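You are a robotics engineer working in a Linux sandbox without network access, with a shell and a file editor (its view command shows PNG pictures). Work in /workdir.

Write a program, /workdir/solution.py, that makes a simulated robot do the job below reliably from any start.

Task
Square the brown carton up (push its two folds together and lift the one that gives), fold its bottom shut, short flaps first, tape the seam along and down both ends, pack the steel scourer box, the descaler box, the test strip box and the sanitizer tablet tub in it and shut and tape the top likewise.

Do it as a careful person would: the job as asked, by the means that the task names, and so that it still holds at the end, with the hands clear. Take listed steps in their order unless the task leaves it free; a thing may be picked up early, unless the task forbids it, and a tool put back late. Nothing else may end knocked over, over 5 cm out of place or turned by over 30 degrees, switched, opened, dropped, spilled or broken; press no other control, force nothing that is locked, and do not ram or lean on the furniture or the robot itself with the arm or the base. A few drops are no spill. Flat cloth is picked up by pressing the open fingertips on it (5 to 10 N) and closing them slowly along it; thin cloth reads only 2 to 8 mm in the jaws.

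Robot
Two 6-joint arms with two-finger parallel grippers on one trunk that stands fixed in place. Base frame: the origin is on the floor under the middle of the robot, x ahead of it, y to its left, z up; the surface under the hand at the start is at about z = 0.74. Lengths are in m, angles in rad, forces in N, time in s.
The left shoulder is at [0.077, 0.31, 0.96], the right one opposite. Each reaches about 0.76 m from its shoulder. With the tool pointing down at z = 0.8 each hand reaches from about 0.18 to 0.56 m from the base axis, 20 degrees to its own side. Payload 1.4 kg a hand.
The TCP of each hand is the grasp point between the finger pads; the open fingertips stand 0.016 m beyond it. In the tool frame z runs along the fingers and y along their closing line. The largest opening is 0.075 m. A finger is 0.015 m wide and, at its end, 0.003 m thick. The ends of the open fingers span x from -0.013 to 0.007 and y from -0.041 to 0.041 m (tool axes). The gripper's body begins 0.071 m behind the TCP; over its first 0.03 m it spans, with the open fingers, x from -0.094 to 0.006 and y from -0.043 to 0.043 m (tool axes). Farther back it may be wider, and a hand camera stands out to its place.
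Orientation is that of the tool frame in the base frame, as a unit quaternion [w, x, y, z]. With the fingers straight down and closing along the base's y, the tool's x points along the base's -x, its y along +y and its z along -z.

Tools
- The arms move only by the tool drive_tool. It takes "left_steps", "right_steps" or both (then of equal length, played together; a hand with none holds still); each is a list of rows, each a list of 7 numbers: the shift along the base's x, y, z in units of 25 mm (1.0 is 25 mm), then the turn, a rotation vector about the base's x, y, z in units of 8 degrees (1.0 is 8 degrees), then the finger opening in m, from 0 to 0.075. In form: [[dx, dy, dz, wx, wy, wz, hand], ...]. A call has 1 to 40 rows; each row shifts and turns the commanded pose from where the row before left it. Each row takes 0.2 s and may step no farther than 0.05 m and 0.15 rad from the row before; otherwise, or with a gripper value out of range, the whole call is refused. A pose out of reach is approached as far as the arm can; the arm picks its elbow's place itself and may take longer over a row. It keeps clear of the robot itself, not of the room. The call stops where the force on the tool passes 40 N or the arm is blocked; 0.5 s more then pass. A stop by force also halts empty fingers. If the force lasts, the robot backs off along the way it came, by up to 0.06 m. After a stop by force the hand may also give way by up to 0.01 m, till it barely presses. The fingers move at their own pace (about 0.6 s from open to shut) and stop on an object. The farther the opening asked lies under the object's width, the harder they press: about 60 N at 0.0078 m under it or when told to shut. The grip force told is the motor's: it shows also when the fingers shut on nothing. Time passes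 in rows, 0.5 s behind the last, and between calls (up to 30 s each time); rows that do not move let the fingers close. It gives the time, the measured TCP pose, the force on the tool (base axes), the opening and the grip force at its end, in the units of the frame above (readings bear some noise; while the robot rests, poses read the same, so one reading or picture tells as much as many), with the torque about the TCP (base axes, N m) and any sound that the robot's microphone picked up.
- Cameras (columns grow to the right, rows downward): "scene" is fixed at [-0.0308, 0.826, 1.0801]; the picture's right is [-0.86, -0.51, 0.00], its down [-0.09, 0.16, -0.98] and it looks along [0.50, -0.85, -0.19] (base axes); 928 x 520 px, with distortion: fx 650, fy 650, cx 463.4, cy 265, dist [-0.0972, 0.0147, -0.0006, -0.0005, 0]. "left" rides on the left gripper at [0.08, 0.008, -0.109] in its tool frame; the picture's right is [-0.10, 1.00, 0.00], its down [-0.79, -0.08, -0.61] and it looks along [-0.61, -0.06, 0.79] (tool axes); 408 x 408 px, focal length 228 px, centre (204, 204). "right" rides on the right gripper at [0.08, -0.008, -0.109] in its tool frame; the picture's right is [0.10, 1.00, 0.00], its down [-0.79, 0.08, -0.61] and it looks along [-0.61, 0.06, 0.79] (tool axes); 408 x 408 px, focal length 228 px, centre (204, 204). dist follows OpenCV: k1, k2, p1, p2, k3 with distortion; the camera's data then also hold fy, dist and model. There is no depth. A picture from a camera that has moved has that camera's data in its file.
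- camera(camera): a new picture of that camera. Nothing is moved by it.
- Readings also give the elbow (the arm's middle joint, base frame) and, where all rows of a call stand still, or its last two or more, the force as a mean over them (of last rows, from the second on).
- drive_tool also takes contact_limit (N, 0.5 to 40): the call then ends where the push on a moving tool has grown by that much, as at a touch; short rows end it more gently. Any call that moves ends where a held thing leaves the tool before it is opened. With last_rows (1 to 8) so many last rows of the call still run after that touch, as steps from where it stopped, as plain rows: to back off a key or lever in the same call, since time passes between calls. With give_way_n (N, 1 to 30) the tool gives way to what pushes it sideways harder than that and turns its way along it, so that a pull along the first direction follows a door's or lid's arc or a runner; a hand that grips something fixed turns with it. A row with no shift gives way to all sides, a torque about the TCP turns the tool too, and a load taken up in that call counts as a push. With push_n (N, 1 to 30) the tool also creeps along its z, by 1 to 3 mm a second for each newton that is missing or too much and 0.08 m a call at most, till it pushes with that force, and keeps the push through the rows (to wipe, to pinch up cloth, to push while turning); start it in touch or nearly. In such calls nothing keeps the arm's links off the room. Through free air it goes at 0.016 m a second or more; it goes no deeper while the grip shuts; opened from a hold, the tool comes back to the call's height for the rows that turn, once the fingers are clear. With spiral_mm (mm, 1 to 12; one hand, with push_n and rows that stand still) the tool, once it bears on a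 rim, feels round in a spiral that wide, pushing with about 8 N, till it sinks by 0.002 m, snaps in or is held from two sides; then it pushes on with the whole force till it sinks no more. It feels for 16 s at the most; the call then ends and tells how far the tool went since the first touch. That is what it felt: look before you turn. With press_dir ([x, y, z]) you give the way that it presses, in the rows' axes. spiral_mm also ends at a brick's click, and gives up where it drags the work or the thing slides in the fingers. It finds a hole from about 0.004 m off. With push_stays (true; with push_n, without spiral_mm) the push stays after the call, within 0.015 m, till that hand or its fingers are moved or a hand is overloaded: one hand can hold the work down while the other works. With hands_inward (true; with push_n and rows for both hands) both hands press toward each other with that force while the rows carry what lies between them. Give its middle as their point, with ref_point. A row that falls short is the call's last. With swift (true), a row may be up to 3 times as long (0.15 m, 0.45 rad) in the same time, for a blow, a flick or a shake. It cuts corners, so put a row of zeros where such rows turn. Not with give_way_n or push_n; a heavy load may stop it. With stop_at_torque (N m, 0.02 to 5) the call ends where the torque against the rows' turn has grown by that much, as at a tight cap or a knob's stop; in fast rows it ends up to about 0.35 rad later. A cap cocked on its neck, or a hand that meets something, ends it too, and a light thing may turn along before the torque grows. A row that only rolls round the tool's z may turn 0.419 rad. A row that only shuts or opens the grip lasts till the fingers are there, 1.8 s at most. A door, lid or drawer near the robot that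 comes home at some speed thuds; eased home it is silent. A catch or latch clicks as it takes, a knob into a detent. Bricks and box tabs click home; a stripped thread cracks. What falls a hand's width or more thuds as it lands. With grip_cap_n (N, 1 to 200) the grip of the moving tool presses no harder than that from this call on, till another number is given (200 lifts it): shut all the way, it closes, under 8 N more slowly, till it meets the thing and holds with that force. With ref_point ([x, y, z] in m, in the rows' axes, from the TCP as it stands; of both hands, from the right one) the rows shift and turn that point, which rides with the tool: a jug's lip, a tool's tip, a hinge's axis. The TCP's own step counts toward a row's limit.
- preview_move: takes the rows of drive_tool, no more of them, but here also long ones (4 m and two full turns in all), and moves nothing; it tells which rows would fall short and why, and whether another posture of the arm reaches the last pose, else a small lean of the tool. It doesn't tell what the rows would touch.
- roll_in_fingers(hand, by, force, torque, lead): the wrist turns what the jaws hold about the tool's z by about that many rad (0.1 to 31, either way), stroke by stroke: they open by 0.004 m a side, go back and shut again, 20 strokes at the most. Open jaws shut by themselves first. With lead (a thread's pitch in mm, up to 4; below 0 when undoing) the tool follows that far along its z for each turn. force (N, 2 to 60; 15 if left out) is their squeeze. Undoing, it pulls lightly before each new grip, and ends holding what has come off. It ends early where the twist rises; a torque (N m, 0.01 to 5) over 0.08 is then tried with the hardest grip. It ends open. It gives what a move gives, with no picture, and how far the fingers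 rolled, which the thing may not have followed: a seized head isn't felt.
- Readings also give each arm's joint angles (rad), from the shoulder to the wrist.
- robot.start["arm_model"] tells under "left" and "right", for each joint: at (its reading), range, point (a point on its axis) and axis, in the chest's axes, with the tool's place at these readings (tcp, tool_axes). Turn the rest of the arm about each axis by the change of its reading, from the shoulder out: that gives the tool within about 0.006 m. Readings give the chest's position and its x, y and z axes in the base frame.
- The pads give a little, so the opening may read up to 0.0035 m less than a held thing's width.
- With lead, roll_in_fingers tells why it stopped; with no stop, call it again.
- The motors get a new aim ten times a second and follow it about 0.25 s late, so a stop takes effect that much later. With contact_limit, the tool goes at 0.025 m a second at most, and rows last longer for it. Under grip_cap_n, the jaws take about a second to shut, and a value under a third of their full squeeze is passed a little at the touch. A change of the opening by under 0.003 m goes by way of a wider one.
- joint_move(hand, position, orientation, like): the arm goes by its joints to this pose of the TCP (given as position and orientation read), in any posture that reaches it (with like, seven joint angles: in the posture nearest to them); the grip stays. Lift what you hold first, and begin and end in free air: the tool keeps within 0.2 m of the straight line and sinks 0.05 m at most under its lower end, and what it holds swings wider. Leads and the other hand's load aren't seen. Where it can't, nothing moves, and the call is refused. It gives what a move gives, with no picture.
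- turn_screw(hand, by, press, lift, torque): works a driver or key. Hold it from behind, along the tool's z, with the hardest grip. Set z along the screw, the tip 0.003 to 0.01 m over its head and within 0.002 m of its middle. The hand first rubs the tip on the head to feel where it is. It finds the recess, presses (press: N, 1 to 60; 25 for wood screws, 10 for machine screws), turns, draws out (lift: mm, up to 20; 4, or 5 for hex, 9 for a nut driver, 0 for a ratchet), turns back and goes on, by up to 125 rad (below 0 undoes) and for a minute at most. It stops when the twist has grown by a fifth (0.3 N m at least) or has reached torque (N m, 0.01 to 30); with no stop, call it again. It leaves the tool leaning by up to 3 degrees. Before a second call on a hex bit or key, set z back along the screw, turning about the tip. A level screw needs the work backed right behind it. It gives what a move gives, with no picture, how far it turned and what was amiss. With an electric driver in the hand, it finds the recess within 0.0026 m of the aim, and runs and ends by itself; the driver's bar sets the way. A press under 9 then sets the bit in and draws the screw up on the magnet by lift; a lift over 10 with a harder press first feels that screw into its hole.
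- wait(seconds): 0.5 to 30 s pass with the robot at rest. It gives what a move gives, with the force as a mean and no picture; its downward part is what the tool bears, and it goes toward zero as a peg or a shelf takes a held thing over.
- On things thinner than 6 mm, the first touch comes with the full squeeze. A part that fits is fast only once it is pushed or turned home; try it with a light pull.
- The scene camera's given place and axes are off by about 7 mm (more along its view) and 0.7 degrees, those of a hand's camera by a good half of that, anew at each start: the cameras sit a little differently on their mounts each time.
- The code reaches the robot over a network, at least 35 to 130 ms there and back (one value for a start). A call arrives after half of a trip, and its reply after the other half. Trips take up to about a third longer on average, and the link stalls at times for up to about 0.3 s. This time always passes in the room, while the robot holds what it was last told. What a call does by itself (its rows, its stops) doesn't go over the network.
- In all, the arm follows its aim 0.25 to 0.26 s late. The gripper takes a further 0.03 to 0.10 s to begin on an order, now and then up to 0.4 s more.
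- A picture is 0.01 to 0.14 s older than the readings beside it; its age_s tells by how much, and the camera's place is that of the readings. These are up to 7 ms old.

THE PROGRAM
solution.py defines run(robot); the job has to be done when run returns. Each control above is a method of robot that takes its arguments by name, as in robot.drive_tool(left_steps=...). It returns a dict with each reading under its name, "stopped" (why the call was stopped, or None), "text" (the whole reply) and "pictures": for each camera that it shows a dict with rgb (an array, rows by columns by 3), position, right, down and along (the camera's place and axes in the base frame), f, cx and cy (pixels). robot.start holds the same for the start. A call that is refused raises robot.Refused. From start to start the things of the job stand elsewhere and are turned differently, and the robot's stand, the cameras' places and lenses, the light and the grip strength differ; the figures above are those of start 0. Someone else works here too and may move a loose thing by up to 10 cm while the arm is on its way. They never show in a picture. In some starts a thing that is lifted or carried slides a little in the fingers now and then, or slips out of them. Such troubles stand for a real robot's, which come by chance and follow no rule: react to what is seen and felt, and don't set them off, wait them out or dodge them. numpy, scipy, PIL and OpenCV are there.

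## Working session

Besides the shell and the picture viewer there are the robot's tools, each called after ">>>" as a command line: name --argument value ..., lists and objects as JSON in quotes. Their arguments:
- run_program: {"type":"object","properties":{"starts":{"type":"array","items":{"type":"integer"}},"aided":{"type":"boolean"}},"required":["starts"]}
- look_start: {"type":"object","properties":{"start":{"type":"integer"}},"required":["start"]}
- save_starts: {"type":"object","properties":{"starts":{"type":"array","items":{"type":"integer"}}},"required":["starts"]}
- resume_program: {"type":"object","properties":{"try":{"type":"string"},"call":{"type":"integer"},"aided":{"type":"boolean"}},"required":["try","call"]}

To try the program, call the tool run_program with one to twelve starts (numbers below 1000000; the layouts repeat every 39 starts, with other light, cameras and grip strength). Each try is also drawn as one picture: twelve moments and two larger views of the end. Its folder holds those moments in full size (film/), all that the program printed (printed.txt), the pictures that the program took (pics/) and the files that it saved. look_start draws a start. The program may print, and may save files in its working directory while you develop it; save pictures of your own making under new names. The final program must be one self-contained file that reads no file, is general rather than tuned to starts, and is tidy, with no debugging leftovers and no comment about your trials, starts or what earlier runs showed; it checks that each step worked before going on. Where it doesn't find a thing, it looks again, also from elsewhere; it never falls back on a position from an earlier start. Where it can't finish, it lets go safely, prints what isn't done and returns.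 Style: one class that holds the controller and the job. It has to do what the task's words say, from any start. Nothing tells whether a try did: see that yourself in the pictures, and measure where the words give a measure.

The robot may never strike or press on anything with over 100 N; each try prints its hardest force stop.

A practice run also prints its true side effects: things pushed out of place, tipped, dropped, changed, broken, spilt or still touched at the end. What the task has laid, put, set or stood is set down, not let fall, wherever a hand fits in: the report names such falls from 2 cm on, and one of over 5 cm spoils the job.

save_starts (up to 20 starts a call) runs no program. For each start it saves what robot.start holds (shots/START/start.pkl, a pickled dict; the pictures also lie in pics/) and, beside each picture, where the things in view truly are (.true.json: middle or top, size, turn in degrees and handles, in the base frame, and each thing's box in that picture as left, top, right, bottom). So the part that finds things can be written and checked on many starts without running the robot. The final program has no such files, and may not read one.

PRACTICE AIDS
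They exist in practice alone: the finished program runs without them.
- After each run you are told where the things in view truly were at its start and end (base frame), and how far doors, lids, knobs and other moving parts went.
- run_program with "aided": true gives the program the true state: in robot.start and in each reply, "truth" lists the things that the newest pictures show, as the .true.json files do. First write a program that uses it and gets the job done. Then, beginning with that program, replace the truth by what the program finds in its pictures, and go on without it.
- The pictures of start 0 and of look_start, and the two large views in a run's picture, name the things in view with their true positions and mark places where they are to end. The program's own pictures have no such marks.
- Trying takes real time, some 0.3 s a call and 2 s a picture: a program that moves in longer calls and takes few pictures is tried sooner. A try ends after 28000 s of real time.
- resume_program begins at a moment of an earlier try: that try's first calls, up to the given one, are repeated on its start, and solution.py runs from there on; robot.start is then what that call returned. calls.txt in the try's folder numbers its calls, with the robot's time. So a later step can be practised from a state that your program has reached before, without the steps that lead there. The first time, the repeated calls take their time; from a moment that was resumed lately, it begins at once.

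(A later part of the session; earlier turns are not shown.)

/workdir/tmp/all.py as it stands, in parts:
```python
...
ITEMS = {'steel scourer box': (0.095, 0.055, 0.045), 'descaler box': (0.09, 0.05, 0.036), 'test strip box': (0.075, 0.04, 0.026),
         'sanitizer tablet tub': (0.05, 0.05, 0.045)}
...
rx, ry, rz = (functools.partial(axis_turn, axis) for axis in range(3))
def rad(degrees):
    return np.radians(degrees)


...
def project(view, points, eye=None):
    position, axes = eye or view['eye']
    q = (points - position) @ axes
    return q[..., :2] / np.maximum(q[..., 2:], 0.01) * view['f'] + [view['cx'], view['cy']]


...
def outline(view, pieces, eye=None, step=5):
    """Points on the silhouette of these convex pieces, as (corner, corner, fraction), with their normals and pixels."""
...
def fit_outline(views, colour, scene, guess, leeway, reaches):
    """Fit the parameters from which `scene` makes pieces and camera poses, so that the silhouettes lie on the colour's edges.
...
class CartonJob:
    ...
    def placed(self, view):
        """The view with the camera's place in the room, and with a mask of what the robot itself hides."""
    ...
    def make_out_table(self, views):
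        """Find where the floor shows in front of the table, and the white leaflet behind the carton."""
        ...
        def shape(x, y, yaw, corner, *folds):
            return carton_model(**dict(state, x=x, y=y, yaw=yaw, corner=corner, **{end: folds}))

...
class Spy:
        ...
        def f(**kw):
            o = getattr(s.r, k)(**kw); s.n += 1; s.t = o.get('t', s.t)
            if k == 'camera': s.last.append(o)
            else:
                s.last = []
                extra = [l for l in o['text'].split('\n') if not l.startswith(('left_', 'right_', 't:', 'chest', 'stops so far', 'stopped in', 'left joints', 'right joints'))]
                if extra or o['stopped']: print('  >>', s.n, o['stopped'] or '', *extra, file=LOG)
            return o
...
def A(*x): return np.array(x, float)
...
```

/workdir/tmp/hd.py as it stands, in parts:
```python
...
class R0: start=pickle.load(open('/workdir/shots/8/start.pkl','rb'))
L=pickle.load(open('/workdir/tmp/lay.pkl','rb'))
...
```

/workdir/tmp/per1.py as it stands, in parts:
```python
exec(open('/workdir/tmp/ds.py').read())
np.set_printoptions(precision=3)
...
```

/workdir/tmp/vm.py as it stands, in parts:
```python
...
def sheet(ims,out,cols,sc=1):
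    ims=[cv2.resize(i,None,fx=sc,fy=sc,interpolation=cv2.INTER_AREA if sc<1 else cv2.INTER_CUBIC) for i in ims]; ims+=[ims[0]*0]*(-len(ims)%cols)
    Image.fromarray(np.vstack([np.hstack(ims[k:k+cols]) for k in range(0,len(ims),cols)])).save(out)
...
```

>>> run_program --starts '[8,5,29]' --aided true

```text
start 8: the program ran to its end; ended at 520 s after 253 calls; force stops 0; side effects: none; picture: runs/057_start8/film.png
truly, at the start (base frame, m): brown carton middle [0.39, -0.165, 0.742], turned -90.0 degrees; steel scourer box middle [0.263, 0.018, 0.762], turned 106.0 degrees; brown carton inside top [0.34, -0.165, 0.828], turned -90.0 degrees; descaler box middle [0.454, 0.034, 0.758], turned -130.0 degrees; test strip box middle [0.321, 0.119, 0.753], turned -21.0 degrees; sanitizer tablet tub middle [0.557, 0.027, 0.762], turned -147.0 degrees; brown carton front bottom flap middle [0.291, -0.165, 0.742], turned to 0.0 degrees (shut 90.0, open 0.0); brown carton left bottom flap middle [0.295, -0.13, 0.749], turned to 0.0 degrees (shut 90.0, open 0.0); brown carton back bottom flap middle [0.291, -0.335, 0.752], turned to 0.0 degrees (shut 90.0, open 0.0); brown carton left wall middle [0.39, -0.13, 0.749], turned to 2.0 degrees (shut 90.0, open 0.0); brown carton back wall middle [0.39, -0.335, 0.752], turned to 178.0 degrees (shut 90.0, open 0.0); brown carton front top flap middle [0.489, -0.165, 0.742], turned to 0.0 degrees (shut 90.0, open 0.0); brown carton left top flap middle [0.485, -0.13, 0.749], turned to 0.0 degrees (shut 90.0, open 0.0); brown carton back top flap middle [0.489, -0.335, 0.752], turned to 0.0 degrees (shut 90.0, open 0.0); blue tea towel middle [0.382, 0.302, 0.764], its own corners [[0.32, 0.398, 0.742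], [0.338, 0.267, 0.741], [0.362, 0.2, 0.742], [0.518, 0.381, 0.742]], 27% lying open; red tape gun middle [0.399, -0.54, 0.769], turned 0.0 degrees
truly, at the end (base frame, m): brown carton middle [0.371, -0.212, 0.742], turned 123.0 degrees; steel scourer box middle [0.226, -0.05, 0.762], turned 116.0 degrees; brown carton inside top [0.413, -0.185, 0.828], turned 123.0 degrees; descaler box middle [0.392, 0.076, 0.758], turned -136.0 degrees; test strip box middle [0.321, 0.119, 0.753], turned -21.0 degrees; sanitizer tablet tub middle [0.557, 0.027, 0.762], turned -147.0 degrees; brown carton back top flap middle [0.285, -0.26, 0.915], turned to 0.2 degrees (shut 90.0, open 0.0); brown carton back wall middle [0.368, -0.206, 0.915], turned to 92.2 degrees (shut 90.0, open 0.0); brown carton left top flap middle [0.356, -0.363, 0.829], turned to 0.0 degrees (shut 90.0, open 0.0); brown carton left wall middle [0.436, -0.311, 0.829], turned to 87.8 degrees (shut 90.0, open 0.0); brown carton back bottom flap middle [0.414, -0.176, 0.872], turned to 90.3 degrees (shut 90.0, open 0.0); brown carton right bottom flap middle [0.369, -0.116, 0.83], turned to 92.0 degrees (shut 90.0, open 0.0); brown carton right top flap middle [0.224, -0.158, 0.828], turned to -0.0 degrees (shut 90.0, open 0.0); brown carton right wall middle [0.303, -0.107, 0.829], turned to 87.8 degrees (shut 90.0, open 0.0); brown carton front top flap middle [0.288, -0.265, 0.743], turned to 1.2 degrees (shut 90.0, open 0.0); brown carton front bottom flap middle [0.418, -0.182, 0.785], turned to 90.3 degrees (shut 90.0, open 0.0)
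truly, parts that move: brown carton front bottom flap turns from 90 (shut) to 0 (open) degrees: 0 at the start, -1.5 to 90.5 on the way, 90.3 at the end; brown carton left bottom flap turns from 90 (shut) to 0 (open) degrees: 0 at the start, 0 to 163.6 on the way, 97.3 at the end; brown carton back bottom flap turns from 90 (shut) to 0 (open) degrees: 0 at the start, -1.5 to 90.5 on the way, 90.3 at the end; brown carton left wall turns from 90 (shut) to 0 (open) degrees: 2 at the start, 2 to 135 on the way, 87.8 at the end; brown carton back wall turns from 90 (shut) to 0 (open) degrees: 178 at the start, 45 to 178 on the way, 92.2 at the end; brown carton front top flap turns from 90 (shut) to 0 (open) degrees: 0 at the start, -0.2 to 1.5 on the way, 1.2 at the end; brown carton left top flap turns from 90 (shut) to 0 (open) degrees: 0 at the start, 0 to 0 on the way, 0 at the end; brown carton back top flap turns from 90 (shut) to 0 (open) degrees: 0 at the start, 0 to 1.2 on the way, 0.2 at the end
225 roll_over Trouble: there is no room for the arms.
232 roll_over Trouble: there is no room for the arms.
239 roll_over Trouble: there is no room for the arms.
246 roll_over Trouble: there is no room for the arms.
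END 253 standing it upright Failed('the carton does not turn over')

start 5: the program ran to its end; ended at 275 s after 128 calls; force stops 0; side effects: none; picture: runs/057_start5/film.png
truly, at the start (base frame, m): brown carton middle [0.492, 0.012, 0.742], turned -111.0 degrees; steel scourer box middle [0.35, 0.253, 0.762], turned -80.0 degrees; brown carton inside top [0.446, 0.03, 0.828], turned -111.0 degrees; descaler box middle [0.56, 0.266, 0.758], turned 30.0 degrees; test strip box middle [0.441, 0.224, 0.753], turned -99.0 degrees; sanitizer tablet tub middle [0.748, 0.148, 0.762], turned 171.0 degrees; brown carton back bottom flap middle [0.338, -0.11, 0.752], turned to 0.0 degrees (shut 90.0, open 0.0); brown carton right bottom flap middle [0.328, -0.144, 0.745], turned to -0.0 degrees (shut 90.0, open 0.0); brown carton front bottom flap middle [0.4, 0.048, 0.742], turned to 0.0 degrees (shut 90.0, open 0.0); brown carton left bottom flap middle [0.416, 0.079, 0.749], turned to 0.0 degrees (shut 90.0, open 0.0); brown carton back wall middle [0.43, -0.146, 0.752], turned to 178.0 degrees (shut 90.0, open 0.0); brown carton left wall middle [0.505, 0.045, 0.749], turned to 2.0 degrees (shut 90.0, open 0.0); brown carton back top flap middle [0.522, -0.182, 0.752], turned to 0.0 degrees (shut 90.0, open 0.0); blue tea towel middle [0.482, 0.452, 0.764], its own corners [[0.42, 0.548, 0.742], [0.437, 0.417, 0.741], [0.462, 0.351, 0.742], [0.618, 0.532, 0.742]], 27% lying open; brown carton front top flap middle [0.584, -0.024, 0.742], turned to 0.0 degrees (shut 90.0, open 0.0); brown carton left top flap middle [0.593, 0.01, 0.749], turned to 0.0 degrees (shut 90.0, open 0.0)
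truly, at the end (base frame, m): brown carton middle [0.559, 0.134, 0.742], turned -115.0 degrees; steel scourer box middle [0.35, 0.253, 0.762], turned -80.0 degrees; brown carton inside top [0.514, 0.155, 0.828], turned -115.0 degrees; descaler box middle [0.523, 0.332, 0.758], turned 65.0 degrees; test strip box middle [0.426, 0.233, 0.753], turned -116.0 degrees; sanitizer tablet tub middle [0.748, 0.148, 0.763], turned 170.0 degrees; brown carton back bottom flap middle [0.401, 0.03, 0.799], turned to 0.4 degrees (shut 90.0, open 0.0); brown carton left bottom flap middle [0.49, 0.21, 0.772], turned to 0.7 degrees (shut 90.0, open 0.0); brown carton back wall middle [0.49, -0.012, 0.799], turned to 161.8 degrees (shut 90.0, open 0.0); brown carton front bottom flap middle [0.469, 0.176, 0.742], turned to 0.1 degrees (shut 90.0, open 0.0); brown carton left wall middle [0.576, 0.17, 0.772], turned to 18.2 degrees (shut 90.0, open 0.0); brown carton right bottom flap middle [0.387, -0.008, 0.768], turned to -0.1 degrees (shut 90.0, open 0.0); brown carton right wall middle [0.473, -0.048, 0.768], turned to 18.2 degrees (shut 90.0, open 0.0); brown carton right top flap middle [0.559, -0.089, 0.768], turned to 0.1 degrees (shut 90.0, open 0.0); brown carton back top flap middle [0.579, -0.054, 0.799], turned to 0.2 degrees (shut 90.0, open 0.0); brown carton left top flap middle [0.661, 0.13, 0.772], turned to 0.2 degrees (shut 90.0, open 0.0)
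truly, parts that move: brown carton back bottom flap turns from 90 (shut) to 0 (open) degrees: 0 at the start, 0 to 0.5 on the way, 0.4 at the end; brown carton right bottom flap turns from 90 (shut) to 0 (open) degrees: -0 at the start, -0.1 to -0 on the way, -0.1 at the end; brown carton front bottom flap turns from 90 (shut) to 0 (open) degrees: 0 at the start, 0 to 0.1 on the way, 0.1 at the end; brown carton left bottom flap turns from 90 (shut) to 0 (open) degrees: 0 at the start, 0 to 0.7 on the way, 0.7 at the end; brown carton back wall turns from 90 (shut) to 0 (open) degrees: 178 at the start, 107.4 to 178 on the way, 161.8 at the end; brown carton left wall turns from 90 (shut) to 0 (open) degrees: 2 at the start, 2 to 72.6 on the way, 18.2 at the end; brown carton back top flap turns from 90 (shut) to 0 (open) degrees: 0 at the start, 0 to 0.5 on the way, 0.2 at the end; brown carton front top flap turns from 90 (shut) to 0 (open) degrees: 0 at the start, -0.1 to 0.1 on the way, 0.1 at the end
50 square_up Trouble: the left arm cannot reach [0.584 0.235 0.81 ].
97 square_up Trouble: the left arm cannot reach [0.588 0.197 0.81 ].
END 128 squaring the carton up Failed('the carton does not stay square')

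start 29: the program ran to its end; ended at 168 s after 84 calls; force stops 0; side effects: none; picture: runs/057_start29/film.png
truly, at the start (base frame, m): steel scourer box middle [0.348, 0.096, 0.762], turned 107.0 degrees; brown carton inside top [0.505, -0.121, 0.828], turned -124.0 degrees; descaler box middle [0.575, 0.098, 0.758], turned -128.0 degrees; test strip box middle [0.471, 0.094, 0.753], turned -123.0 degrees; sanitizer tablet tub middle [0.709, 0.046, 0.762], turned -125.0 degrees; brown carton back bottom flap middle [0.37, -0.235, 0.752], turned to 0.0 degrees (shut 90.0, open 0.0); brown carton right bottom flap middle [0.353, -0.266, 0.745], turned to -0.0 degrees (shut 90.0, open 0.0); brown carton back wall middle [0.452, -0.29, 0.752], turned to 178.0 degrees (shut 90.0, open 0.0); brown carton front bottom flap middle [0.464, -0.094, 0.742], turned to 0.0 degrees (shut 90.0, open 0.0); brown carton left bottom flap middle [0.487, -0.067, 0.749], turned to 0.0 degrees (shut 90.0, open 0.0); blue tea towel middle [0.482, 0.352, 0.764], its own corners [[0.42, 0.448, 0.742], [0.438, 0.317, 0.741], [0.462, 0.25, 0.742], [0.618, 0.431, 0.742]], 27% lying open; brown carton left wall middle [0.566, -0.12, 0.749], turned to 2.0 degrees (shut 90.0, open 0.0); brown carton back top flap middle [0.534, -0.345, 0.752], turned to 0.0 degrees (shut 90.0, open 0.0); brown carton front top flap middle [0.629, -0.204, 0.742], turned to 0.0 degrees (shut 90.0, open 0.0); brown carton left top flap middle [0.645, -0.172, 0.749], turned to 0.0 degrees (shut 90.0, open 0.0)
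truly, at the end (base frame, m): steel scourer box middle [0.348, 0.096, 0.762], turned 107.0 degrees; brown carton inside top [0.518, -0.113, 0.828], turned -125.0 degrees; descaler box middle [0.575, 0.098, 0.758], turned -128.0 degrees; test strip box middle [0.471, 0.094, 0.753], turned -123.0 degrees; sanitizer tablet tub middle [0.709, 0.046, 0.762], turned -125.0 degrees; brown carton right wall middle [0.439, -0.309, 0.745], turned to 2.0 degrees (shut 90.0, open 0.0); brown carton back wall middle [0.46, -0.28, 0.752], turned to 178.0 degrees (shut 90.0, open 0.0); brown carton left bottom flap middle [0.502, -0.058, 0.749], turned to 0.0 degrees (shut 90.0, open 0.0); brown carton right top flap middle [0.517, -0.364, 0.745], turned to -0.0 degrees (shut 90.0, open 0.0); brown carton back top flap middle [0.54, -0.337, 0.752], turned to 0.0 degrees (shut 90.0, open 0.0); brown carton front bottom flap middle [0.478, -0.084, 0.742], turned to 0.1 degrees (shut 90.0, open 0.0); red tape gun middle [0.396, -0.581, 0.769], turned 43.0 degrees; brown carton back bottom flap middle [0.379, -0.223, 0.752], turned to 0.0 degrees (shut 90.0, open 0.0); brown carton left wall middle [0.579, -0.113, 0.749], turned to 2.0 degrees (shut 90.0, open 0.0); brown carton left top flap middle [0.656, -0.168, 0.749], turned to 0.0 degrees (shut 90.0, open 0.0); brown carton front top flap middle [0.639, -0.199, 0.742], turned to 0.0 degrees (shut 90.0, open 0.0)
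truly, parts that move: brown carton back bottom flap turns from 90 (shut) to 0 (open) degrees: 0 at the start, 0 to 0 on the way, 0 at the end; brown carton right bottom flap turns from 90 (shut) to 0 (open) degrees: -0 at the start, -0 to -0 on the way, -0 at the end; brown carton back wall turns from 90 (shut) to 0 (open) degrees: 178 at the start, 178 to 178 on the way, 178 at the end; brown carton front bottom flap turns from 90 (shut) to 0 (open) degrees: 0 at the start, 0 to 0.1 on the way, 0.1 at the end; brown carton left bottom flap turns from 90 (shut) to 0 (open) degrees: 0 at the start, 0 to 0 on the way, 0 at the end; brown carton left wall turns from 90 (shut) to 0 (open) degrees: 2 at the start, 2 to 2 on the way, 2 at the end; brown carton back top flap turns from 90 (shut) to 0 (open) degrees: 0 at the start, 0 to 0 on the way, 0 at the end; brown carton front top flap turns from 90 (shut) to 0 (open) degrees: 0 at the start, 0 to 0 on the way, 0 at the end
48 square_up Trouble: the left arm cannot reach [ 0.605 -0.023  0.738].
57 square_up Trouble: there is no room for the arms.
66 square_up Trouble: there is no room for the arms.
75 square_up Trouble: there is no room for the arms.
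END 84 squaring the carton up Failed('the carton does not stay square')
```

```bash
cd /workdir; cut -c1-200 runs/057_start8/log.txt | grep -v "heard" | head -150
```

```text
== 0 finding the things
   22 gun True survey [406, -540] -2 moved [-37, -21] err [7, 0] -2 tilt 0
   22 item steel sc True find_items [263, 19] 107  err [0, 1] 1
   22 item descaler True find_items [426, 33] 141  err [-28, -1] -89
   22 item sanitize True find_items [557, 29] 0  err [0, 2] -33
   26 item test str True find_items [323, 124] 158  err [2, 5] -1
CK 1 27 t=73
== 1 laying the tape gun ready
   29 gun True take_gun [405, -540] 0 moved [-1, 0] err [6, 0] 0 tilt 0
CK 2 40 t=94
== 2 squaring the carton up
   40 plan square_up -0.026 54.7 11.5 61.1 42.1 26.5 -45.4 -1.58 27.5 -0.0362 5.51 | 0.19 1.1s 
   51 left found [4, -1, 0]
   51 right found [6, -14, 0]
   52 square_up 3 6 l [0, -4, 5] r [0, 0, -2]
   53 square_up 6 9 l [0, -2, 4] r [7, -18, 0]
   54 square_up 9 12 l [6, 37, -4] r [2, -31, -5]
   55 square_up 12 15 l [3, 11, -4] r [0, -9, -3]
   56 square_up 15 19 l [-2, 1, -4] r [-7, -12, -8]
   58 square_up 19 None l [-3, 1, -3] r [-1, 6, -1]
   63 carton True (np.int64(243), np.float64(0.77)) 0.4s at [397, -267] [-88, -90, 91] [0, -1, 1, 0] moved [16, -18] 1
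   63    true: err [0, 0] [0, -1] z 0 {'left wall': 92}
CK 3 63 t=158
== 3 turning its bottom up
   63 plan roll_over 27.8 53.3 31.7 -48.5 15.8 28.6 -52.3 35.3 | 0.17 0.4s 
   66 roll_over 1 2 l [0, 4, -6] r [-2, 1, 1]
   67 roll_over 2 4 l [4, 1, 5] r [-1, -2, -3]
   68 roll_over 4 9 l [-3, -3, 5] r [-1, 0, -6]
   69 roll_over 9 12 l [-2, -1, -4] r [-2, 1, -1]
   70 roll_over 12 None l [4, -3, 4] r [2, 2, 2]
   74 carton True (np.int64(233), np.float64(0.8)) 0.4s at [372, -218] [-53, -180, 80] [3, 2, 4, -1] moved [-2, -4] 5
   74    true: err [3, 2] [0, 0] z -1 {'left wall': 80}
CK 4 74 t=185
== 4 folding its bottom shut
   74 plan fold_short_flaps 8.44 -11.4 44.3 76.9 -7.33 4.94 37.7 -61.7 3.93 78.8 -66.8 -31.1 | 0.33 0.9s 
   77 fold_short_flaps 1 8 l [1, -2, -1] r [3, -2, 1]
   79 fold_short_flaps 8 None l [4, 2, -3] r [2, 0, 2]
   83 carton True (np.int64(256), np.float64(0.8)) 0.3s at [367, -210] [-56, -180, 87] [0, 90, -5, 90] moved [-2, 10] -3
   83    true: err [2, 0] [1, 0] z -1 {'left b': 101, 'left wall': 88, 'right b': 101}
   83 item steel sc True find_carton [315, 309] 165  moved [52, 289] err [89, 359] 49
   83 plan fold_long_flaps -0.0283 40 -45.8 26.3 47.6 -24.2 -26.5 43.9 -52.4 2.85 43 -31.5 -5.88 | 0.06 0.7s 
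   86 fold_long_flaps 1 2 l [7, 7, -11] r [-6, -1, -4]
   98 push True 10 calls l [9, 9, -4] [-0.1, -0.0, -7.2] r [-5, -2, -4] [0.1, 0.0, -6.3]
   100 fold_long_flaps 10 None l [4, -3, 2] r [2, -2, -2]
   104 carton True (np.int64(257), np.float64(0.8)) 0.3s at [369, -211] [-56, -180, 88] [52, 90, 55, 90] moved [4, -1] 1
   104    true: err [4, 1] [0, 1] z -1 {'back b': 52, 'front b': 52, 'left b': 100, 'left wall': 88, 'right b': 100}
CK 5 104 t=252
== 5 taping its bottom
   106 gun True take_gun [379, -602] 39 moved [-1, -3] err [0, -1] 0 tilt 0
   112 plan hold_flaps 45 0 | 0.00 0.0s 
   115 hold_flaps 1 2 l [2, 1, -2]
   118 push True 3 calls l [0, 7, -2] [0.0, 0.0, -7.3]
   125 seam rips 5
   130 carton True (np.int64(146), np.float64(0.92)) 0.2s at [369, -214] [-56, -180, 89] [91, 90, 89, 90] moved [4, -2] 0
   130    true: err [3, 2] [0, 1] z -1 {'back b': 90, 'front b': 90, 'left b': 99, 'left wall': 88, 'right b': 94}
   130 plan back_carton 0 0 | 0.00 0.0s 
   133 back_carton 1 None l [0, 3, -2]
   145 end rips 4
   156 carton True (np.int64(262), np.float64(0.73)) 0.3s at [370, -214] [-55, -180, 87] [91, 90, 90, 96] moved [4, 2] 1
   156    true: err [4, 2] [1, 0] z -1 {'back b': 90, 'front b': 90, 'left b': 99, 'left wall': 88, 'right b': 94}
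   156 plan turn_round 47.9 -21.7 -48.4 48.2 -6.7 12.5 39.5 31 24.3 58.6 22 55.5 | 0.24 3.3s 
   159 turn_round 1 None l [5, -1, -4] r [0, -1, -2]
   163 carton True (np.int64(330), np.float64(0.81)) 0.3s at [367, -219] [41, -180, 88] [92, 97, 91, 97] moved [1, -3] 4
   163    true: err [2, 0] [0, 0] z -1 {'back b': 90, 'front b': 90, 'left b': 99, 'left wall': 88, 'right b': 94}
   163 item descaler True find_carton [394, 77] 43  moved [-31, 44] err [2, 1] -1
   163 plan turn_round 39.5 -57.1 -23.9 40.8 -2.12 -12.3 51.2 5.49 55.1 58.4 28.3 69.7 | 0.22 0.8s 
   166 turn_round 1 None l [4, 0, -3] r [1, 2, -2]
   170 carton True (np.int64(310), np.float64(0.77)) 0.3s at [359, -226] [129, -180, 88] [93, 90, 93, 96] moved [-6, -7] 5
   170    true: err [1, -1] [1, 0] z -1 {'back b': 90, 'front b': 90, 'left b': 99, 'left wall': 88, 'right b': 94}
   172 gun True take_gun [380, -600] 38 moved [0, -2] err [0, -2] 0 tilt 0
   185 seam rips 4
   188 carton True (np.int64(146), np.float64(0.91)) 0.2s at [359, -226] [-52, -180, 88] [90, 96, 90, 96] moved [1, 0] 0
   188    true: err [1, 0] [0, 0] z -1 {'back b': 90, 'front b': 90, 'left b': 99, 'right b': 94}
   188 plan back_carton 0 0 | 0.00 0.0s 
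   191 back_carton 1 None l [3, 1, -2]
   203 end rips 3
   214 carton True (np.int64(259), np.float64(0.75)) 0.3s at [358, -225] [-52, -180, 88] [89, 96, 90, 90] moved [0, 1] 0
   214    true: err [3, 0] [1, 0] z -1 {'back b': 90, 'front b': 90, 'left b': 99, 'left wall': 88, 'right b': 94}
CK 6 214 t=457
== 6 standing it upright
   214 plan roll_over 35.5 11.3 30.5 -57.2 30.3 31.4 -41.2 11.3 | 0.75 2.2s l platform [1, 37] 0.7; l things [5, 14] 0.4
   217 roll_over 1 2 l [-1, 2, -3] r [-5, -1, -5]
   218 roll_over 2 4 l [-1, 0, -2] r [-1, -3, -4]
   219 roll_over 4 9 l [-6, 2, -11] r [-3, -4, -2]
   220 roll_over 9 12 l [-2, 0, -5] r [-1, -1, -1]
   221 roll_over 12 None l [3, -2, 4] r [-1, -2, -2]
   225 carton True (np.int64(267), np.float64(0.77)) 0.3s at [371, -208] [-57, -270, 88] [87, 96, 88, 96] moved [-2, -6] 1
   225    true: err [1, 1] [0, 0] z 0 {'back b': 90, 'front b': 90, 'left b': 97, 'left wall': 88, 'right b': 92}
   225 plan roll_over 30.8 14.7 30.3 -47.8 16 30 -45.5 21.2 | 1.64 2.3s l platform [1, 37] 1.6; l things [1, 37] 0.7
   225 FAILED roll_over there is no room for the arms [('roll_over', 1057), ('planned', 677)]
   232 carton True (np.int64(252), np.float64(0.73)) 0.3s at [371, -209] [-57, -270, 88] [90, 95, 91, 95] moved [1, 0] 0
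   232    true: err [1, 0] [0, 0] z 0 {'back b': 90, 'front b': 90, 'left wall': 88, 'right b': 92}
   232 plan roll_over 30.8 14.7 30.3 -47.8 16 30 -45.5 21.2 | 1.64 3.1s l platform [1, 37] 1.6; l things [1, 37] 0.7
   232 FAILED roll_over there is no room for the arms [('roll_over', 1057), ('planned', 677)]
   239 carton True (np.int64(261), np.float64(0.76)) 0.3s at [371, -209] [-57, -270, 87] [90, 92, 91, 92] moved [2, 0] 0
   239    true: err [2, 0] [0, 0] z 0 {'back b': 90, 'front b': 90, 'left wall': 88, 'right b': 92}
   239 plan roll_over 30.8 14.7 30.3 -47.8 16 30 -45.5 21.2 | 1.64 2.3s l platform [1, 37] 1.6; l things [1, 37] 0.7
   239 FAILED roll_over there is no room for the arms [('roll_over', 1057), ('planned', 677)]
   246 carton True (np.int64(247), np.float64(0.75)) 0.3s at [371, -208] [-58, -270, 87] [90, 92, 91, 92] moved [2, 1] -1
   246    true: err [2, 1] [-1, -1] z 0 {'back b': 90, 'front b': 90, 'left wall': 88, 'right b': 92}
   246 plan roll_over 30.8 14.7 30.3 -47.8 16 30 -45.5 21.2 | 1.64 2.3s l platform [1, 37] 1.6; l things [1, 37] 0.7
   246 FAILED roll_over there is no room for the arms [('roll_over', 1057), ('planned', 677)]
   253 carton True (np.int64(260), np.float64(0.77)) 0.3s at [371, -208] [-58, -270, 87] [89, 92, 90, 92] moved [2, 1] -1
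   253    true: err [2, 1] [-1, 0] z 0 {'back b': 90, 'front b': 90, 'left wall': 88, 'right b': 92}
Traceback (most recent call last):
  File "solution.py", line 1634, in run
    try: script(j); print('done', j.robot.n)
         ~~~~~~^^^
  File "solution.py", line 1638, in script
    j.trust=False; j.hover=True; j.chain()
                                 ~~~~~~~^^
  File "solution.py", line 1624, in chain
    s.stage = name; print('==', k, name, file=LOG); step(*a); s.ck(k + 1)
                                                    ~~~~^^^^
  File "solution.py", line 1460, in roll_to
    raise Failed('the carton does not turn over')
<run_path>.Failed: the carton does not turn over
```

```bash
cd /workdir && for s in 5 29; do echo "=== $s"; cut -c1-200 runs/057_start$s/log.txt | grep -v "heard" | head -60; done
```

```text
=== 5
== 0 finding the things
   22 gun True survey [487, -397] 0 moved [-23, -56] err [-5, -3] 0 tilt 0
   22 item test str True find_items [440, 222] 80  err [-1, -2] -1
   22 item sanitize True find_items [758, 147] 0  err [10, -1] 9
   24 item steel sc True find_items [354, 253] 101 SIDE err [4, 0] 1
   24 item descaler True find_items [560, 267] 30  err [0, 1] 0
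CK 1 25 t=63
== 1 laying the tape gun ready
   27 gun True take_gun [487, -398] -1 moved [1, -1] err [-5, -4] -1 tilt 0
CK 2 38 t=83
== 2 squaring the carton up
   38 plan square_up -0.00122 51.1 24.4 -12.7 39.2 29.9 -37.4 0 5 0 5 | 0.25 0.8s 
   46 left found [6, 8, 0]
   46 right found [-2, -2, -1]
   47 square_up 3 6 l [-2, -3, 2] r [2, 3, -6]
   48 square_up 6 9 l [2, 1, 2] r [-13, -12, -12]
   49 square_up 9 12 l [24, 31, -2] r [-22, -21, -14]
   50 square_up 12 15 l [-9, -16, 7] r [-2, 1, -15]
   50 FAILED square_up the left arm cannot reach [0.584 0.235 0.81 ] [('square_up', 1022), ('follow', 1554), ('follow', 588), ('move', 515), ('along', 540)]
   59 carton True (np.int64(194), np.float64(0.73)) 0.4s at [439, -119] [-113, -90, 1] [0, 0, 0, 0] moved [-21, -48] -2
   59    true: err [-1, 0] [0, -1] z 1 {}
   59 plan square_up 4.57e-08 51.1 24.2 -13 44.7 28.8 -49.1 0 5 0 5 | 0.25 1.0s 
   70 left found [6, 7, 0]
   70 right found [-2, -5, 0]
   71 square_up 3 6 l [-1, -4, 3] r [2, 5, -5]
   72 square_up 6 9 l [2, 1, 3] r [-11, -10, -10]
   73 square_up 9 12 l [25, 29, -1] r [-20, -21, -13]
   74 square_up 12 15 l [40, 37, -3] r [-57, -61, -11]
   75 square_up 15 19 l [-3, -1, -6] r [-21, -28, -25]
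   77 square_up 19 None l [-3, 0, -7] r [-3, 0, -7]
   82 carton True (np.int64(228), np.float64(0.73)) 0.4s at [443, -108] [-117, -90, 0] [1, 0, -4, 0] moved [2, 11] -4
   82    true: err [-2, -3] [-1, -2] z 1 {}
   82 plan square_up -0.00704 51.6 24.2 -14 37.8 30.9 -33.8 0 5 0 5 | 0.25 1.0s 
   93 left found [9, 10, 0]
   93 right found [0, -1, 0]
   94 square_up 3 6 l [-1, -4, 2] r [4, 3, -5]
   95 square_up 6 9 l [2, 0, 2] r [-13, -11, -12]
   96 square_up 9 12 l [27, 31, -1] r [-19, -19, -13]
   97 square_up 12 15 l [43, 37, -3] r [-62, -54, -15]
   97 FAILED square_up the left arm cannot reach [0.588 0.197 0.81 ] [('square_up', 1022), ('follow', 1554), ('follow', 588), ('move', 515), ('along', 540)]
   106 carton True (np.int64(230), np.float64(0.75)) 0.5s at [461, -77] [-120, -90, 16] [0, 0, -4, -2] moved [16, 28] -4
   106    true: err [-3, -2] [-1, -2] z 0 {'left wall': 18}
   106 plan square_up -0.0051 51.1 24.2 -13 36.4 44.4 -33.9 0 5 0 5 | 0.25 1.3s 
   116 left found [2, 4, 0]
   116 right found [-3, -2, 0]
   117 square_up 3 6 l [-4, -5, 3] r [5, 1, -3]
   118 square_up 6 9 l [-9, -7, 4] r [22, 18, 4]
   119 square_up 9 12 l [-3, 4, 3] r [7, 10, -7]
   120 square_up 12 15 l [15, 6, 16] r [-8, -14, 2]
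   121 square_up 15 19 l [-5, 0, -8] r [-19, -29, -28]
   123 square_up 19 None l [-4, 1, -8] r [-6, -3, -7]
   128 carton False (np.int64(98), np.float64(0.38)) 0.5s at [464, -74] [-119, -90, 88] [0, 0, 0, 0] moved [0, 0] 0
   128    true: err [-60, -136] [-4, 70] z 0 {'left wall': 18}
   128 item descaler True find_carton [530, 334] 67  moved [-29, 67] err [7, 2] 2
Traceback (most recent call last):
  File "solution.py", line 1634, in run
    try: script(j); print('done', j.robot.n)
         ~~~~~~^^^
  File "solution.py", line 1638, in script
    j.trust=False; j.hover=True; j.chain()
=== 29
== 0 finding the things
   22 gun True survey [557, -484] 1 moved [6, 4] err [4, -2] -3 tilt 0
   22 item descaler True find_items [575, 101] 52  err [0, 3] 0
   22 item test str True find_items [473, 95] 57 SIDE err [2, 1] 0
   22 item sanitize True find_items [713, 49] 0  err [4, 3] -55
   26 item steel sc True find_items [346, 100] 106  err [-2, 4] -1
CK 1 27 t=68
== 1 laying the tape gun ready
   29 gun True take_gun [557, -482] 4 moved [0, 2] err [4, 0] 0 tilt 0
CK 2 40 t=88
== 2 squaring the carton up
   40 plan square_up -0.0299 46.3 30.7 48.2 33.8 61.3 -58.5 -0.00435 5.11 -9.98e-05 5 | 0.47 1.5s 
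   48 left found [13, 5, 0]
   48 right found [2, 0, 1]
   48 FAILED square_up the left arm cannot reach [ 0.605 -0.023  0.738] [('square_up', 1020), ('follow', 1554), ('follow', 588), ('move', 515), ('along', 540)]
   57 carton True (np.int64(285), np.float64(0.89)) 0.4s at [510, -209] [-126, -90, 2] [0, 0, -1, 0] moved [9, 9] -2
   57 plan square_up -0.03 42.9 35.4 50.6 32 66.8 -39.5 0 5 0 5 | 1.31 5.8s l things [14, 28] 1.3; l joints [15, 6] 0.1
   57 FAILED square_up there is no room for the arms [('square_up', 1005), ('planned', 677)]
   66 carton True (np.int64(310), np.float64(0.99)) 0.5s at [510, -207] [-126, -90, 1] [0, 2, 0, 0] moved [0, 2] 0
   66 plan square_up -0.03 43.3 35 50.2 32.2 66.2 -39.2 0 5 0 5 | 1.28 6.7s l things [14, 28] 1.3; l joints [15, 6] 0.1
   66 FAILED square_up there is no room for the arms [('square_up', 1005), ('planned', 677)]
   75 carton True (np.int64(314), np.float64(0.97)) 0.5s at [510, -207] [-126, -90, 2] [0, 2, 0, 1] moved [0, 0] 0
   75 plan square_up -0.03 43.2 35.1 50.3 32.1 66.4 -38.1 0 5 0 5 | 1.32 6.3s l things [14, 28] 1.3; l joints [0, 6] 0.1
   75 FAILED square_up there is no room for the arms [('square_up', 1005), ('planned', 677)]
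   84 carton True (np.int64(330), np.float64(0.99)) 0.4s at [510, -208] [-126, -90, 2] [0, 3, 1, 1] moved [0, -1] 0
Traceback (most recent call last):
  File "solution.py", line 1634, in run
    try: script(j); print('done', j.robot.n)
         ~~~~~~^^^
  File "solution.py", line 1638, in script
    j.trust=False; j.hover=True; j.chain()
                                 ~~~~~~~^^
  File "solution.py", line 1624, in chain
    s.stage = name; print('==', k, name, file=LOG); step(*a); s.ck(k + 1)
                                                    ~~~~^^^^
  File "solution.py", line 1451, in square
    raise Failed('the carton does not stay square')
<run_path>.Failed: the carton does not stay square
```

```bash
cd /workdir && sed -n '/^RESUME/,$p' runs/027_start8/solution.py | cut -c1-250 | head -60; cut -c1-200 runs/027_start8/printed.txt | head -30; cut -c1-200 runs/026_start8/printed.txt | tail -32
```

```text
RESUME=('026_start8','gunturned')
def script(j):
    m=A(.39,-.25,TABLE); yaw=rad(-90); u=heading(yaw); Q=rz(yaw+np.pi/2)
    OT=A(.005,-.0375,.016); RL=Q@Rx(-30)@Ry(-22)@DOWN; RR=Q@Rx(20)@DOWN
    P=lambda s,h: m+s*u+h*UP
    j.move(right=dict(p=P(.222,.045),R=RR,w=OPEN,at=OT),left=dict(p=P(-.214,.05),R=RL,w=0,at=TIP))
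    j.move(right=dict(p=P(.222,-.004),at=OT),left=dict(p=P(-.214,-.004),at=TIP),step=.005)
    dz=j.pose('right',OT)[0][2]-TABLE; print(dz)
    j.move(right=dict(p=P(.210,dz+.0115),at=OT),left=dict(F=[0,0,-3],at=TIP),step=.005); j.settle('right',within=.0007)
    j.move(right=dict(p=P(.19,dz+.0115),at=OT),step=.004); j.st('contact','right',at=OT)
    j.move(right=dict(F=-7*u,at=OT)); c=j.pose('right',OT)[0]; a=j.pose('left',TIP)[0]; a[2]=.736
    B=c-.17*A(*u[:2]*np.cos(.035),.035)
    def fold(th,shift=0,Fr=None,Ft=None):
        t=rad(th); r=np.cos(t)*u+np.sin(t)*UP; tan=-np.sin(t)*u+np.cos(t)*UP
        Ft=(.1+.25*min(th/60,1))/.17 if Ft is None else Ft
        Fr=np.interp(th,[2,10,22,35,50,70],[17,17,13,9,7,5]) if Fr is None else Fr
        F=Ft*tan-Fr*r
        return dict(p=B+.17*r+shift*u,F=F,at=OT),dict(p=a+shift*u+(.012*UP if shift else 0),F=-(F@u)*u*.9-3*UP*(not shift),at=TIP)
    def go(*ws,step=.01,left=True):
        ok=j.move(right=[w[0] for w in ws],**(dict(left=[w[1] for w in ws]) if left else {}),step=step)
        j.snap('right',keys=['back wall']); j.st('','right',at=OT); return ok
    go(fold(2),fold(7),step=.005)
    go(*[fold(t) for t in (12,22,35,50,60,70)])
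    go(fold(70,.001),fold(70,.085),fold(80,.085),fold(92,.085))
    j.move(left=[dict(p=a+.06*u+.03*UP,F=[0,0,0],at=TIP),dict(p=a-.08*u+.15*UP,at=TIP)])
    j.ck('ninety')
    for top in (130,145,158):
        go(*[fold(t,.085) for t in np.linspace(100,top,6)],left=False)
        go(*[fold(t,.085,3,1) for t in np.linspace(top,65 if top<140 else 80,8)],left=False)
        j.move(right=dict(p=j.aimed('right',OT)[0]+.012*u+.01*UP,F=[0,0,0],at=OT)); T=j.snap('right',keys=['back wall'])
        th=180-T['bc back wall']['now']; B=np.array(T['bc back wall']['centre'])+.12*u-.17*(np.cos(rad(th))*u+np.sin(rad(th))*UP)-.085*u-.002*UP
        j.move(right=fold(th,.085,3,0)[0],step=.005); j.move(right=[fold(t,.085)[0] for t in np.linspace(th,95,4)],step=.01)
0.0003896378605710016
contact r 26 [ 0.392 -0.447  0.75 ] e [ 2 -7 -2] [-0.7 -0.4 -0.4] F [4.1, -5.3, -0.2] w 0.0749
  pic 29 bc back wall 174.0;
 r 29 [ 0.393 -0.44   0.762] e [ 3  3 -3] [ 0.7 -0.3 -0.1] F [0.0, -15.3, -2.2] w 0.0749
  pic 31 bc back wall 108.5;
 r 31 [ 0.392 -0.334  0.903] e [ 1 -1 -1] [0.2 0.1 0.1] F [1.7, -4.9, 2.3] w 0.0749
  pic 33 bc back wall 89.4;
 r 33 [ 0.391 -0.353  0.912] e [ 0  1 -2] [ 0.5  0.5 -0.2] F [5.0, -3.9, 4.9] w 0.0749
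CK ninety 34
  pic 36 bc back wall 49.4;
 r 36 [ 0.389 -0.248  0.873] e [-2  3 -1] [1.1 0.3 0. ] F [-0.5, 0.6, 5.0] w 0.0744
  pic 38 bc back wall 112.3;
 r 38 [ 0.39  -0.423  0.898] e [0 9 0] [ 1.8  0.6 -0.4] F [-3.3, 0.8, 1.8] w 0.0749
  pic 40 bc back wall 113.6;
  pic 44 bc back wall 45.0;
 r 44 [ 0.389 -0.228  0.84 ] e [-2 -9 -1] [-0.9  0.7  0.2] F [-0.4, -0.1, 6.0] w 0.0749
  pic 46 bc back wall 101.3;
 r 46 [ 0.389 -0.383  0.907] e [-2  6 -4] [0.6 1.2 0.4] F [-3.5, 1.3, -1.5] w 0.0749
  pic 48 bc back wall 101.3;
  pic 52 bc back wall 45.0;
 r 52 [ 0.388 -0.206  0.842] e [ -4 -40  35] [-5.2  0.5 -1. ] F [0.8, -11.8, 28.2] w 0.0744
  pic 54 bc back wall 90.7;
 r 54 [ 0.39  -0.348  0.906] e [-2  5 -4] [ 1.  1. -0.] F [-3.7, 1.6, -1.1] w 0.0749
  pic 56 bc back wall 90.7;
  pic 2 
at r 4 [ 0.327 -0.557  0.764] e [-2  0  0] [ 0.4  0.5 -0. ] F [-0.4, -0.8, 1.3] w 0.06
at r 9 [ 0.33  -0.559  0.765] e [ 1 -2  1] [-0.  -0.3 -0.3] F [2.2, -2.0, -0.5] w 0.06
shut r 10 [ 0.329 -0.559  0.765] e [ 0 -2  1] [-0.1 -0.1 -0.4] F [2.5, -0.5, -0.3] w 0.0218
  pic 11 red tape gun[0.399, -0.541, 0.769] 0.0 0;
down r 14 [ 0.362 -0.645  0.765] e [ 2 -2  1] [-0.3 -0.3  0.5] F [0.6, 0.0, 2.8] w 0.0218
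  pic 17 red tape gun[0.408, -0.59, 0.769] 36.0 0;
[ 0.4084 -0.5897  0.769 ]
CK gunturned 17
touch r 19 [ 0.392 -0.471  0.739] e [2 4 3] [ 0.8 -0.2 -0.2] F [0.6, 1.2, 2.4] w 0.0746
touch l 19 [ 0.388 -0.035  0.741] e [-2  1  5] [-0.4  0.7 -0.2] F [-1.8, 2.5, 7.3] w 0.0
touch r 20 [ 0.393 -0.471  0.737] e [3 4 1] [ 0.7 -0.4 -0.2] F [0.3, -0.4, 5.5] w 0.0746
touch l 20 [ 0.387 -0.035  0.74 ] e [-3  1  4] [-0.2  0.9 -0.2] F [-2.1, 3.3, 10.8] w 0.0
hover r 24 [ 0.39  -0.467  0.745] e [0 0 0] [ 0.  -0.  -0.4] F [0.6, -0.5, -2.6] w 0.0749
dz 0.005 [ 0.3887 -0.4497  0.0029] [ 0.3886 -0.4447  0.0031] [ 0.3882 -0.4423  0.0029] 14N:2.0 18N:2.0 22N:2.0 34 [ 0.3914 -0.4389  0.0192] [ 0.3867 -0.0426  0.7433] [0.394, -0.33, 0.763]
hover r 42 [ 0.391 -0.457  0.749] e [1 0 1] [ 0.1 -0.  -0. ] F [-0.2, -0.6, -0.5] w 0.0749
dz 0.008 [ 0.3927 -0.4472  0.0058] [ 0.3928 -0.4454  0.0057] [ 0.3913 -0.4443  0.0082] 13N:2.0 17N:2.0 21N:7.5 52 [ 0.3875 -0.44    0.022 ] [ 0.3874 -0.0431  0.7439] [0.393, -0.33, 0.768]
hover r 60 [ 0.389 -0.458  0.752] e [-1  0  1] [ 0.  -0.  -0.1] F [-3.2, 2.1, 0.2] w 0.0749
dz 0.011 [ 0.3918 -0.4483  0.0091] [ 0.3922 -0.4449  0.0088] [ 0.3916 -0.4446  0.0132] 12N:7.0 66 [ 0.3892 -0.4427  0.0241] [ 0.3875 -0.0409  0.7423] [0.394, -0.33, 0.766]
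```

```bash
cd /workdir && cat > tmp/ds.py <<'E'
exec(open('/workdir/tmp/hd.py').read())
sys.path.insert(0,'/workdir/tmp'); from vm import sheet
def load(f):
    v=pickle.load(open(f,'rb')); v.setdefault('open',True); v.setdefault('other arm',(np.zeros((1,0,3)),[],[]))
    if 'png' in v: v['rgb']=cv2.imdecode(v.pop('png'),1)
    return v
def views(run): return [load(f) for f in sorted(glob.glob(f'/workdir/runs/{run}/view_*.pkl'))]
def job(s,cls=CartonJob):
    class R: start=pickle.load(open(f'/workdir/shots/{s}/start.pkl','rb'))
    return cls(R)
def ckjob(run,k,cls=CartonJob):
    j=cls(R0); j.__dict__.update(pickle.load(open(f'/workdir/runs/{run}/ck_{k}.pkl','rb'))[1]); return j
def runviews(run,k=1):
    j=ckjob(run,k); return j,[j.placed(v) for v in views(run)]
S56=[0,5,10,13,14,22,25,29,32,37]
def truth(V):
    T={}
    for v in V: T.update(v['truth'])
    return T
ERR=pickle.load(open('/workdir/tmp/err2.pkl','rb'))
def calibrated(s,run='056',cls=CartonJob):
    j=job(s,cls); j.errors=ERR[s]; V=[j.placed(v) for v in views(f'{run}_start{s}')]; return j,V,truth(V)
def ortho(v,z,x0,x1,y0,y1,res,im=None):
    X,Y=np.meshgrid(np.arange(x1,x0,-res),np.arange(y1,y0,-res),indexing='ij'); uv=project(v,np.dstack([X,Y,0*X+z])).astype(np.float32)
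    return cv2.remap((v['rgb']*(1-v['hidden'][...,None]) if im is None else im),uv[...,0],uv[...,1],cv2.INTER_LINEAR)
def draw(v,pieces,sc=3,im=None,col=(0,255,0)):
    im=cv2.resize(v['rgb'],None,fx=sc,fy=sc,interpolation=cv2.INTER_CUBIC) if im is None else im
    for p in outline(v,pieces,step=2)[2]: cv2.circle(im,tuple(((p+.5)*sc-.5).round().astype(int).tolist()),1 if sc>1 else 0,col,-1)
    return im
def flip(im): return np.ascontiguousarray(im[::-1,::-1])
def crop(v,im,p,r=90,sc=3):
    x,y=np.clip(project(v,p),r,408-r).astype(int); return np.ascontiguousarray(im[(y-r)*sc:(y+r)*sc,(x-r)*sc:(x+r)*sc][::-1,::-1])
def fit(V,c,shape,g,lee,re=(8,4,3,2)): return fit_outline(V,c,lambda x:(shape(*x),[v['eye'] for v in V]),g,lee,re)
def untwist(s,V):
    """move the views into the true frame (takes out the common shift)"""
    t=A(*L[s]['m'][:2],rad(L[s]['yaw'])); f=fit(V[:5]+V[6:11],'card',flat_carton,t,[.01,.01,.03])[0]; R=rz(t[2]-f[2])
    for v in V: p,a=v['eye']; v['eye']=R@(p-A(*f[:2],0))+A(*t[:2],0),R@a
E
cat > tmp/t1.py <<'E'
exec(open('/workdir/tmp/ds.py').read())
j,V=runviews('057_start8'); print(j.edge,j.obstacles['leaflet'][0].round(3))
last={}
for v in V:
    for n in ITEMS:
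        if n in v['truth']:
            c=v['truth'][n]['centre']
            if n not in last or np.linalg.norm(np.subtract(c,last[n][1]))>.003: print(v['n'],v['tag'],n,c,'last seen',last.get(n,[0])[0])
            last[n]=v['n'],c
E
python3 tmp/t1.py
```

```text
0.19500000000000003 [[ 0.543 -0.05   0.739]
 [ 0.541 -0.05   0.741]
 [ 0.673 -0.048  1.005]
 [ 0.67  -0.048  1.007]
 [ 0.551 -0.475  0.739]
 [ 0.548 -0.475  0.741]
 [ 0.68  -0.473  1.005]
 [ 0.678 -0.473  1.007]]
3 survey steel scourer box [0.263, 0.018, 0.762] last seen 0
3 survey descaler box [0.454, 0.034, 0.758] last seen 0
3 survey test strip box [0.321, 0.119, 0.753] last seen 0
3 survey sanitizer tablet tub [0.557, 0.027, 0.762] last seen 0
42 square_up descaler box [0.392, 0.076, 0.758] last seen 29
61 find_carton steel scourer box [0.226, -0.05, 0.762] last seen 42
```

```bash
cd /workdir && cat > tmp/t1.py <<'E'
exec(open('/workdir/tmp/ds.py').read())
j,V=runviews('057_start8'); V=V[:10]; j.make_out_table(V); lf=j.obstacles['leaflet']
ims=[flip(draw(v,lf,1)) for v in V]
ims2=[flip(np.uint8(np.dstack([np.clip(v['paper'],0,1)*255]*3)*(1-.5*v['hidden'][...,None]))) for v in V]
sheet(ims[:5]+ims2[:5]+ims[5:]+ims2[5:],'tmp/o.png',5,.7)
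print(L[8].get('carton leaflet'),[v['truth'].get('carton leaflet') for v in V if 'carton leaflet' in v['truth']][:1])
E
python3 tmp/t1.py
```

```text
None [{'name': 'carton leaflet', 'centre': [0.769, -0.245, 0.873], 'size': [0.42, 0.193, 0.265], 'yaw': -90.0, 'tilt': 0, 'foot_top_z': [0.74, 1.005]}]
```

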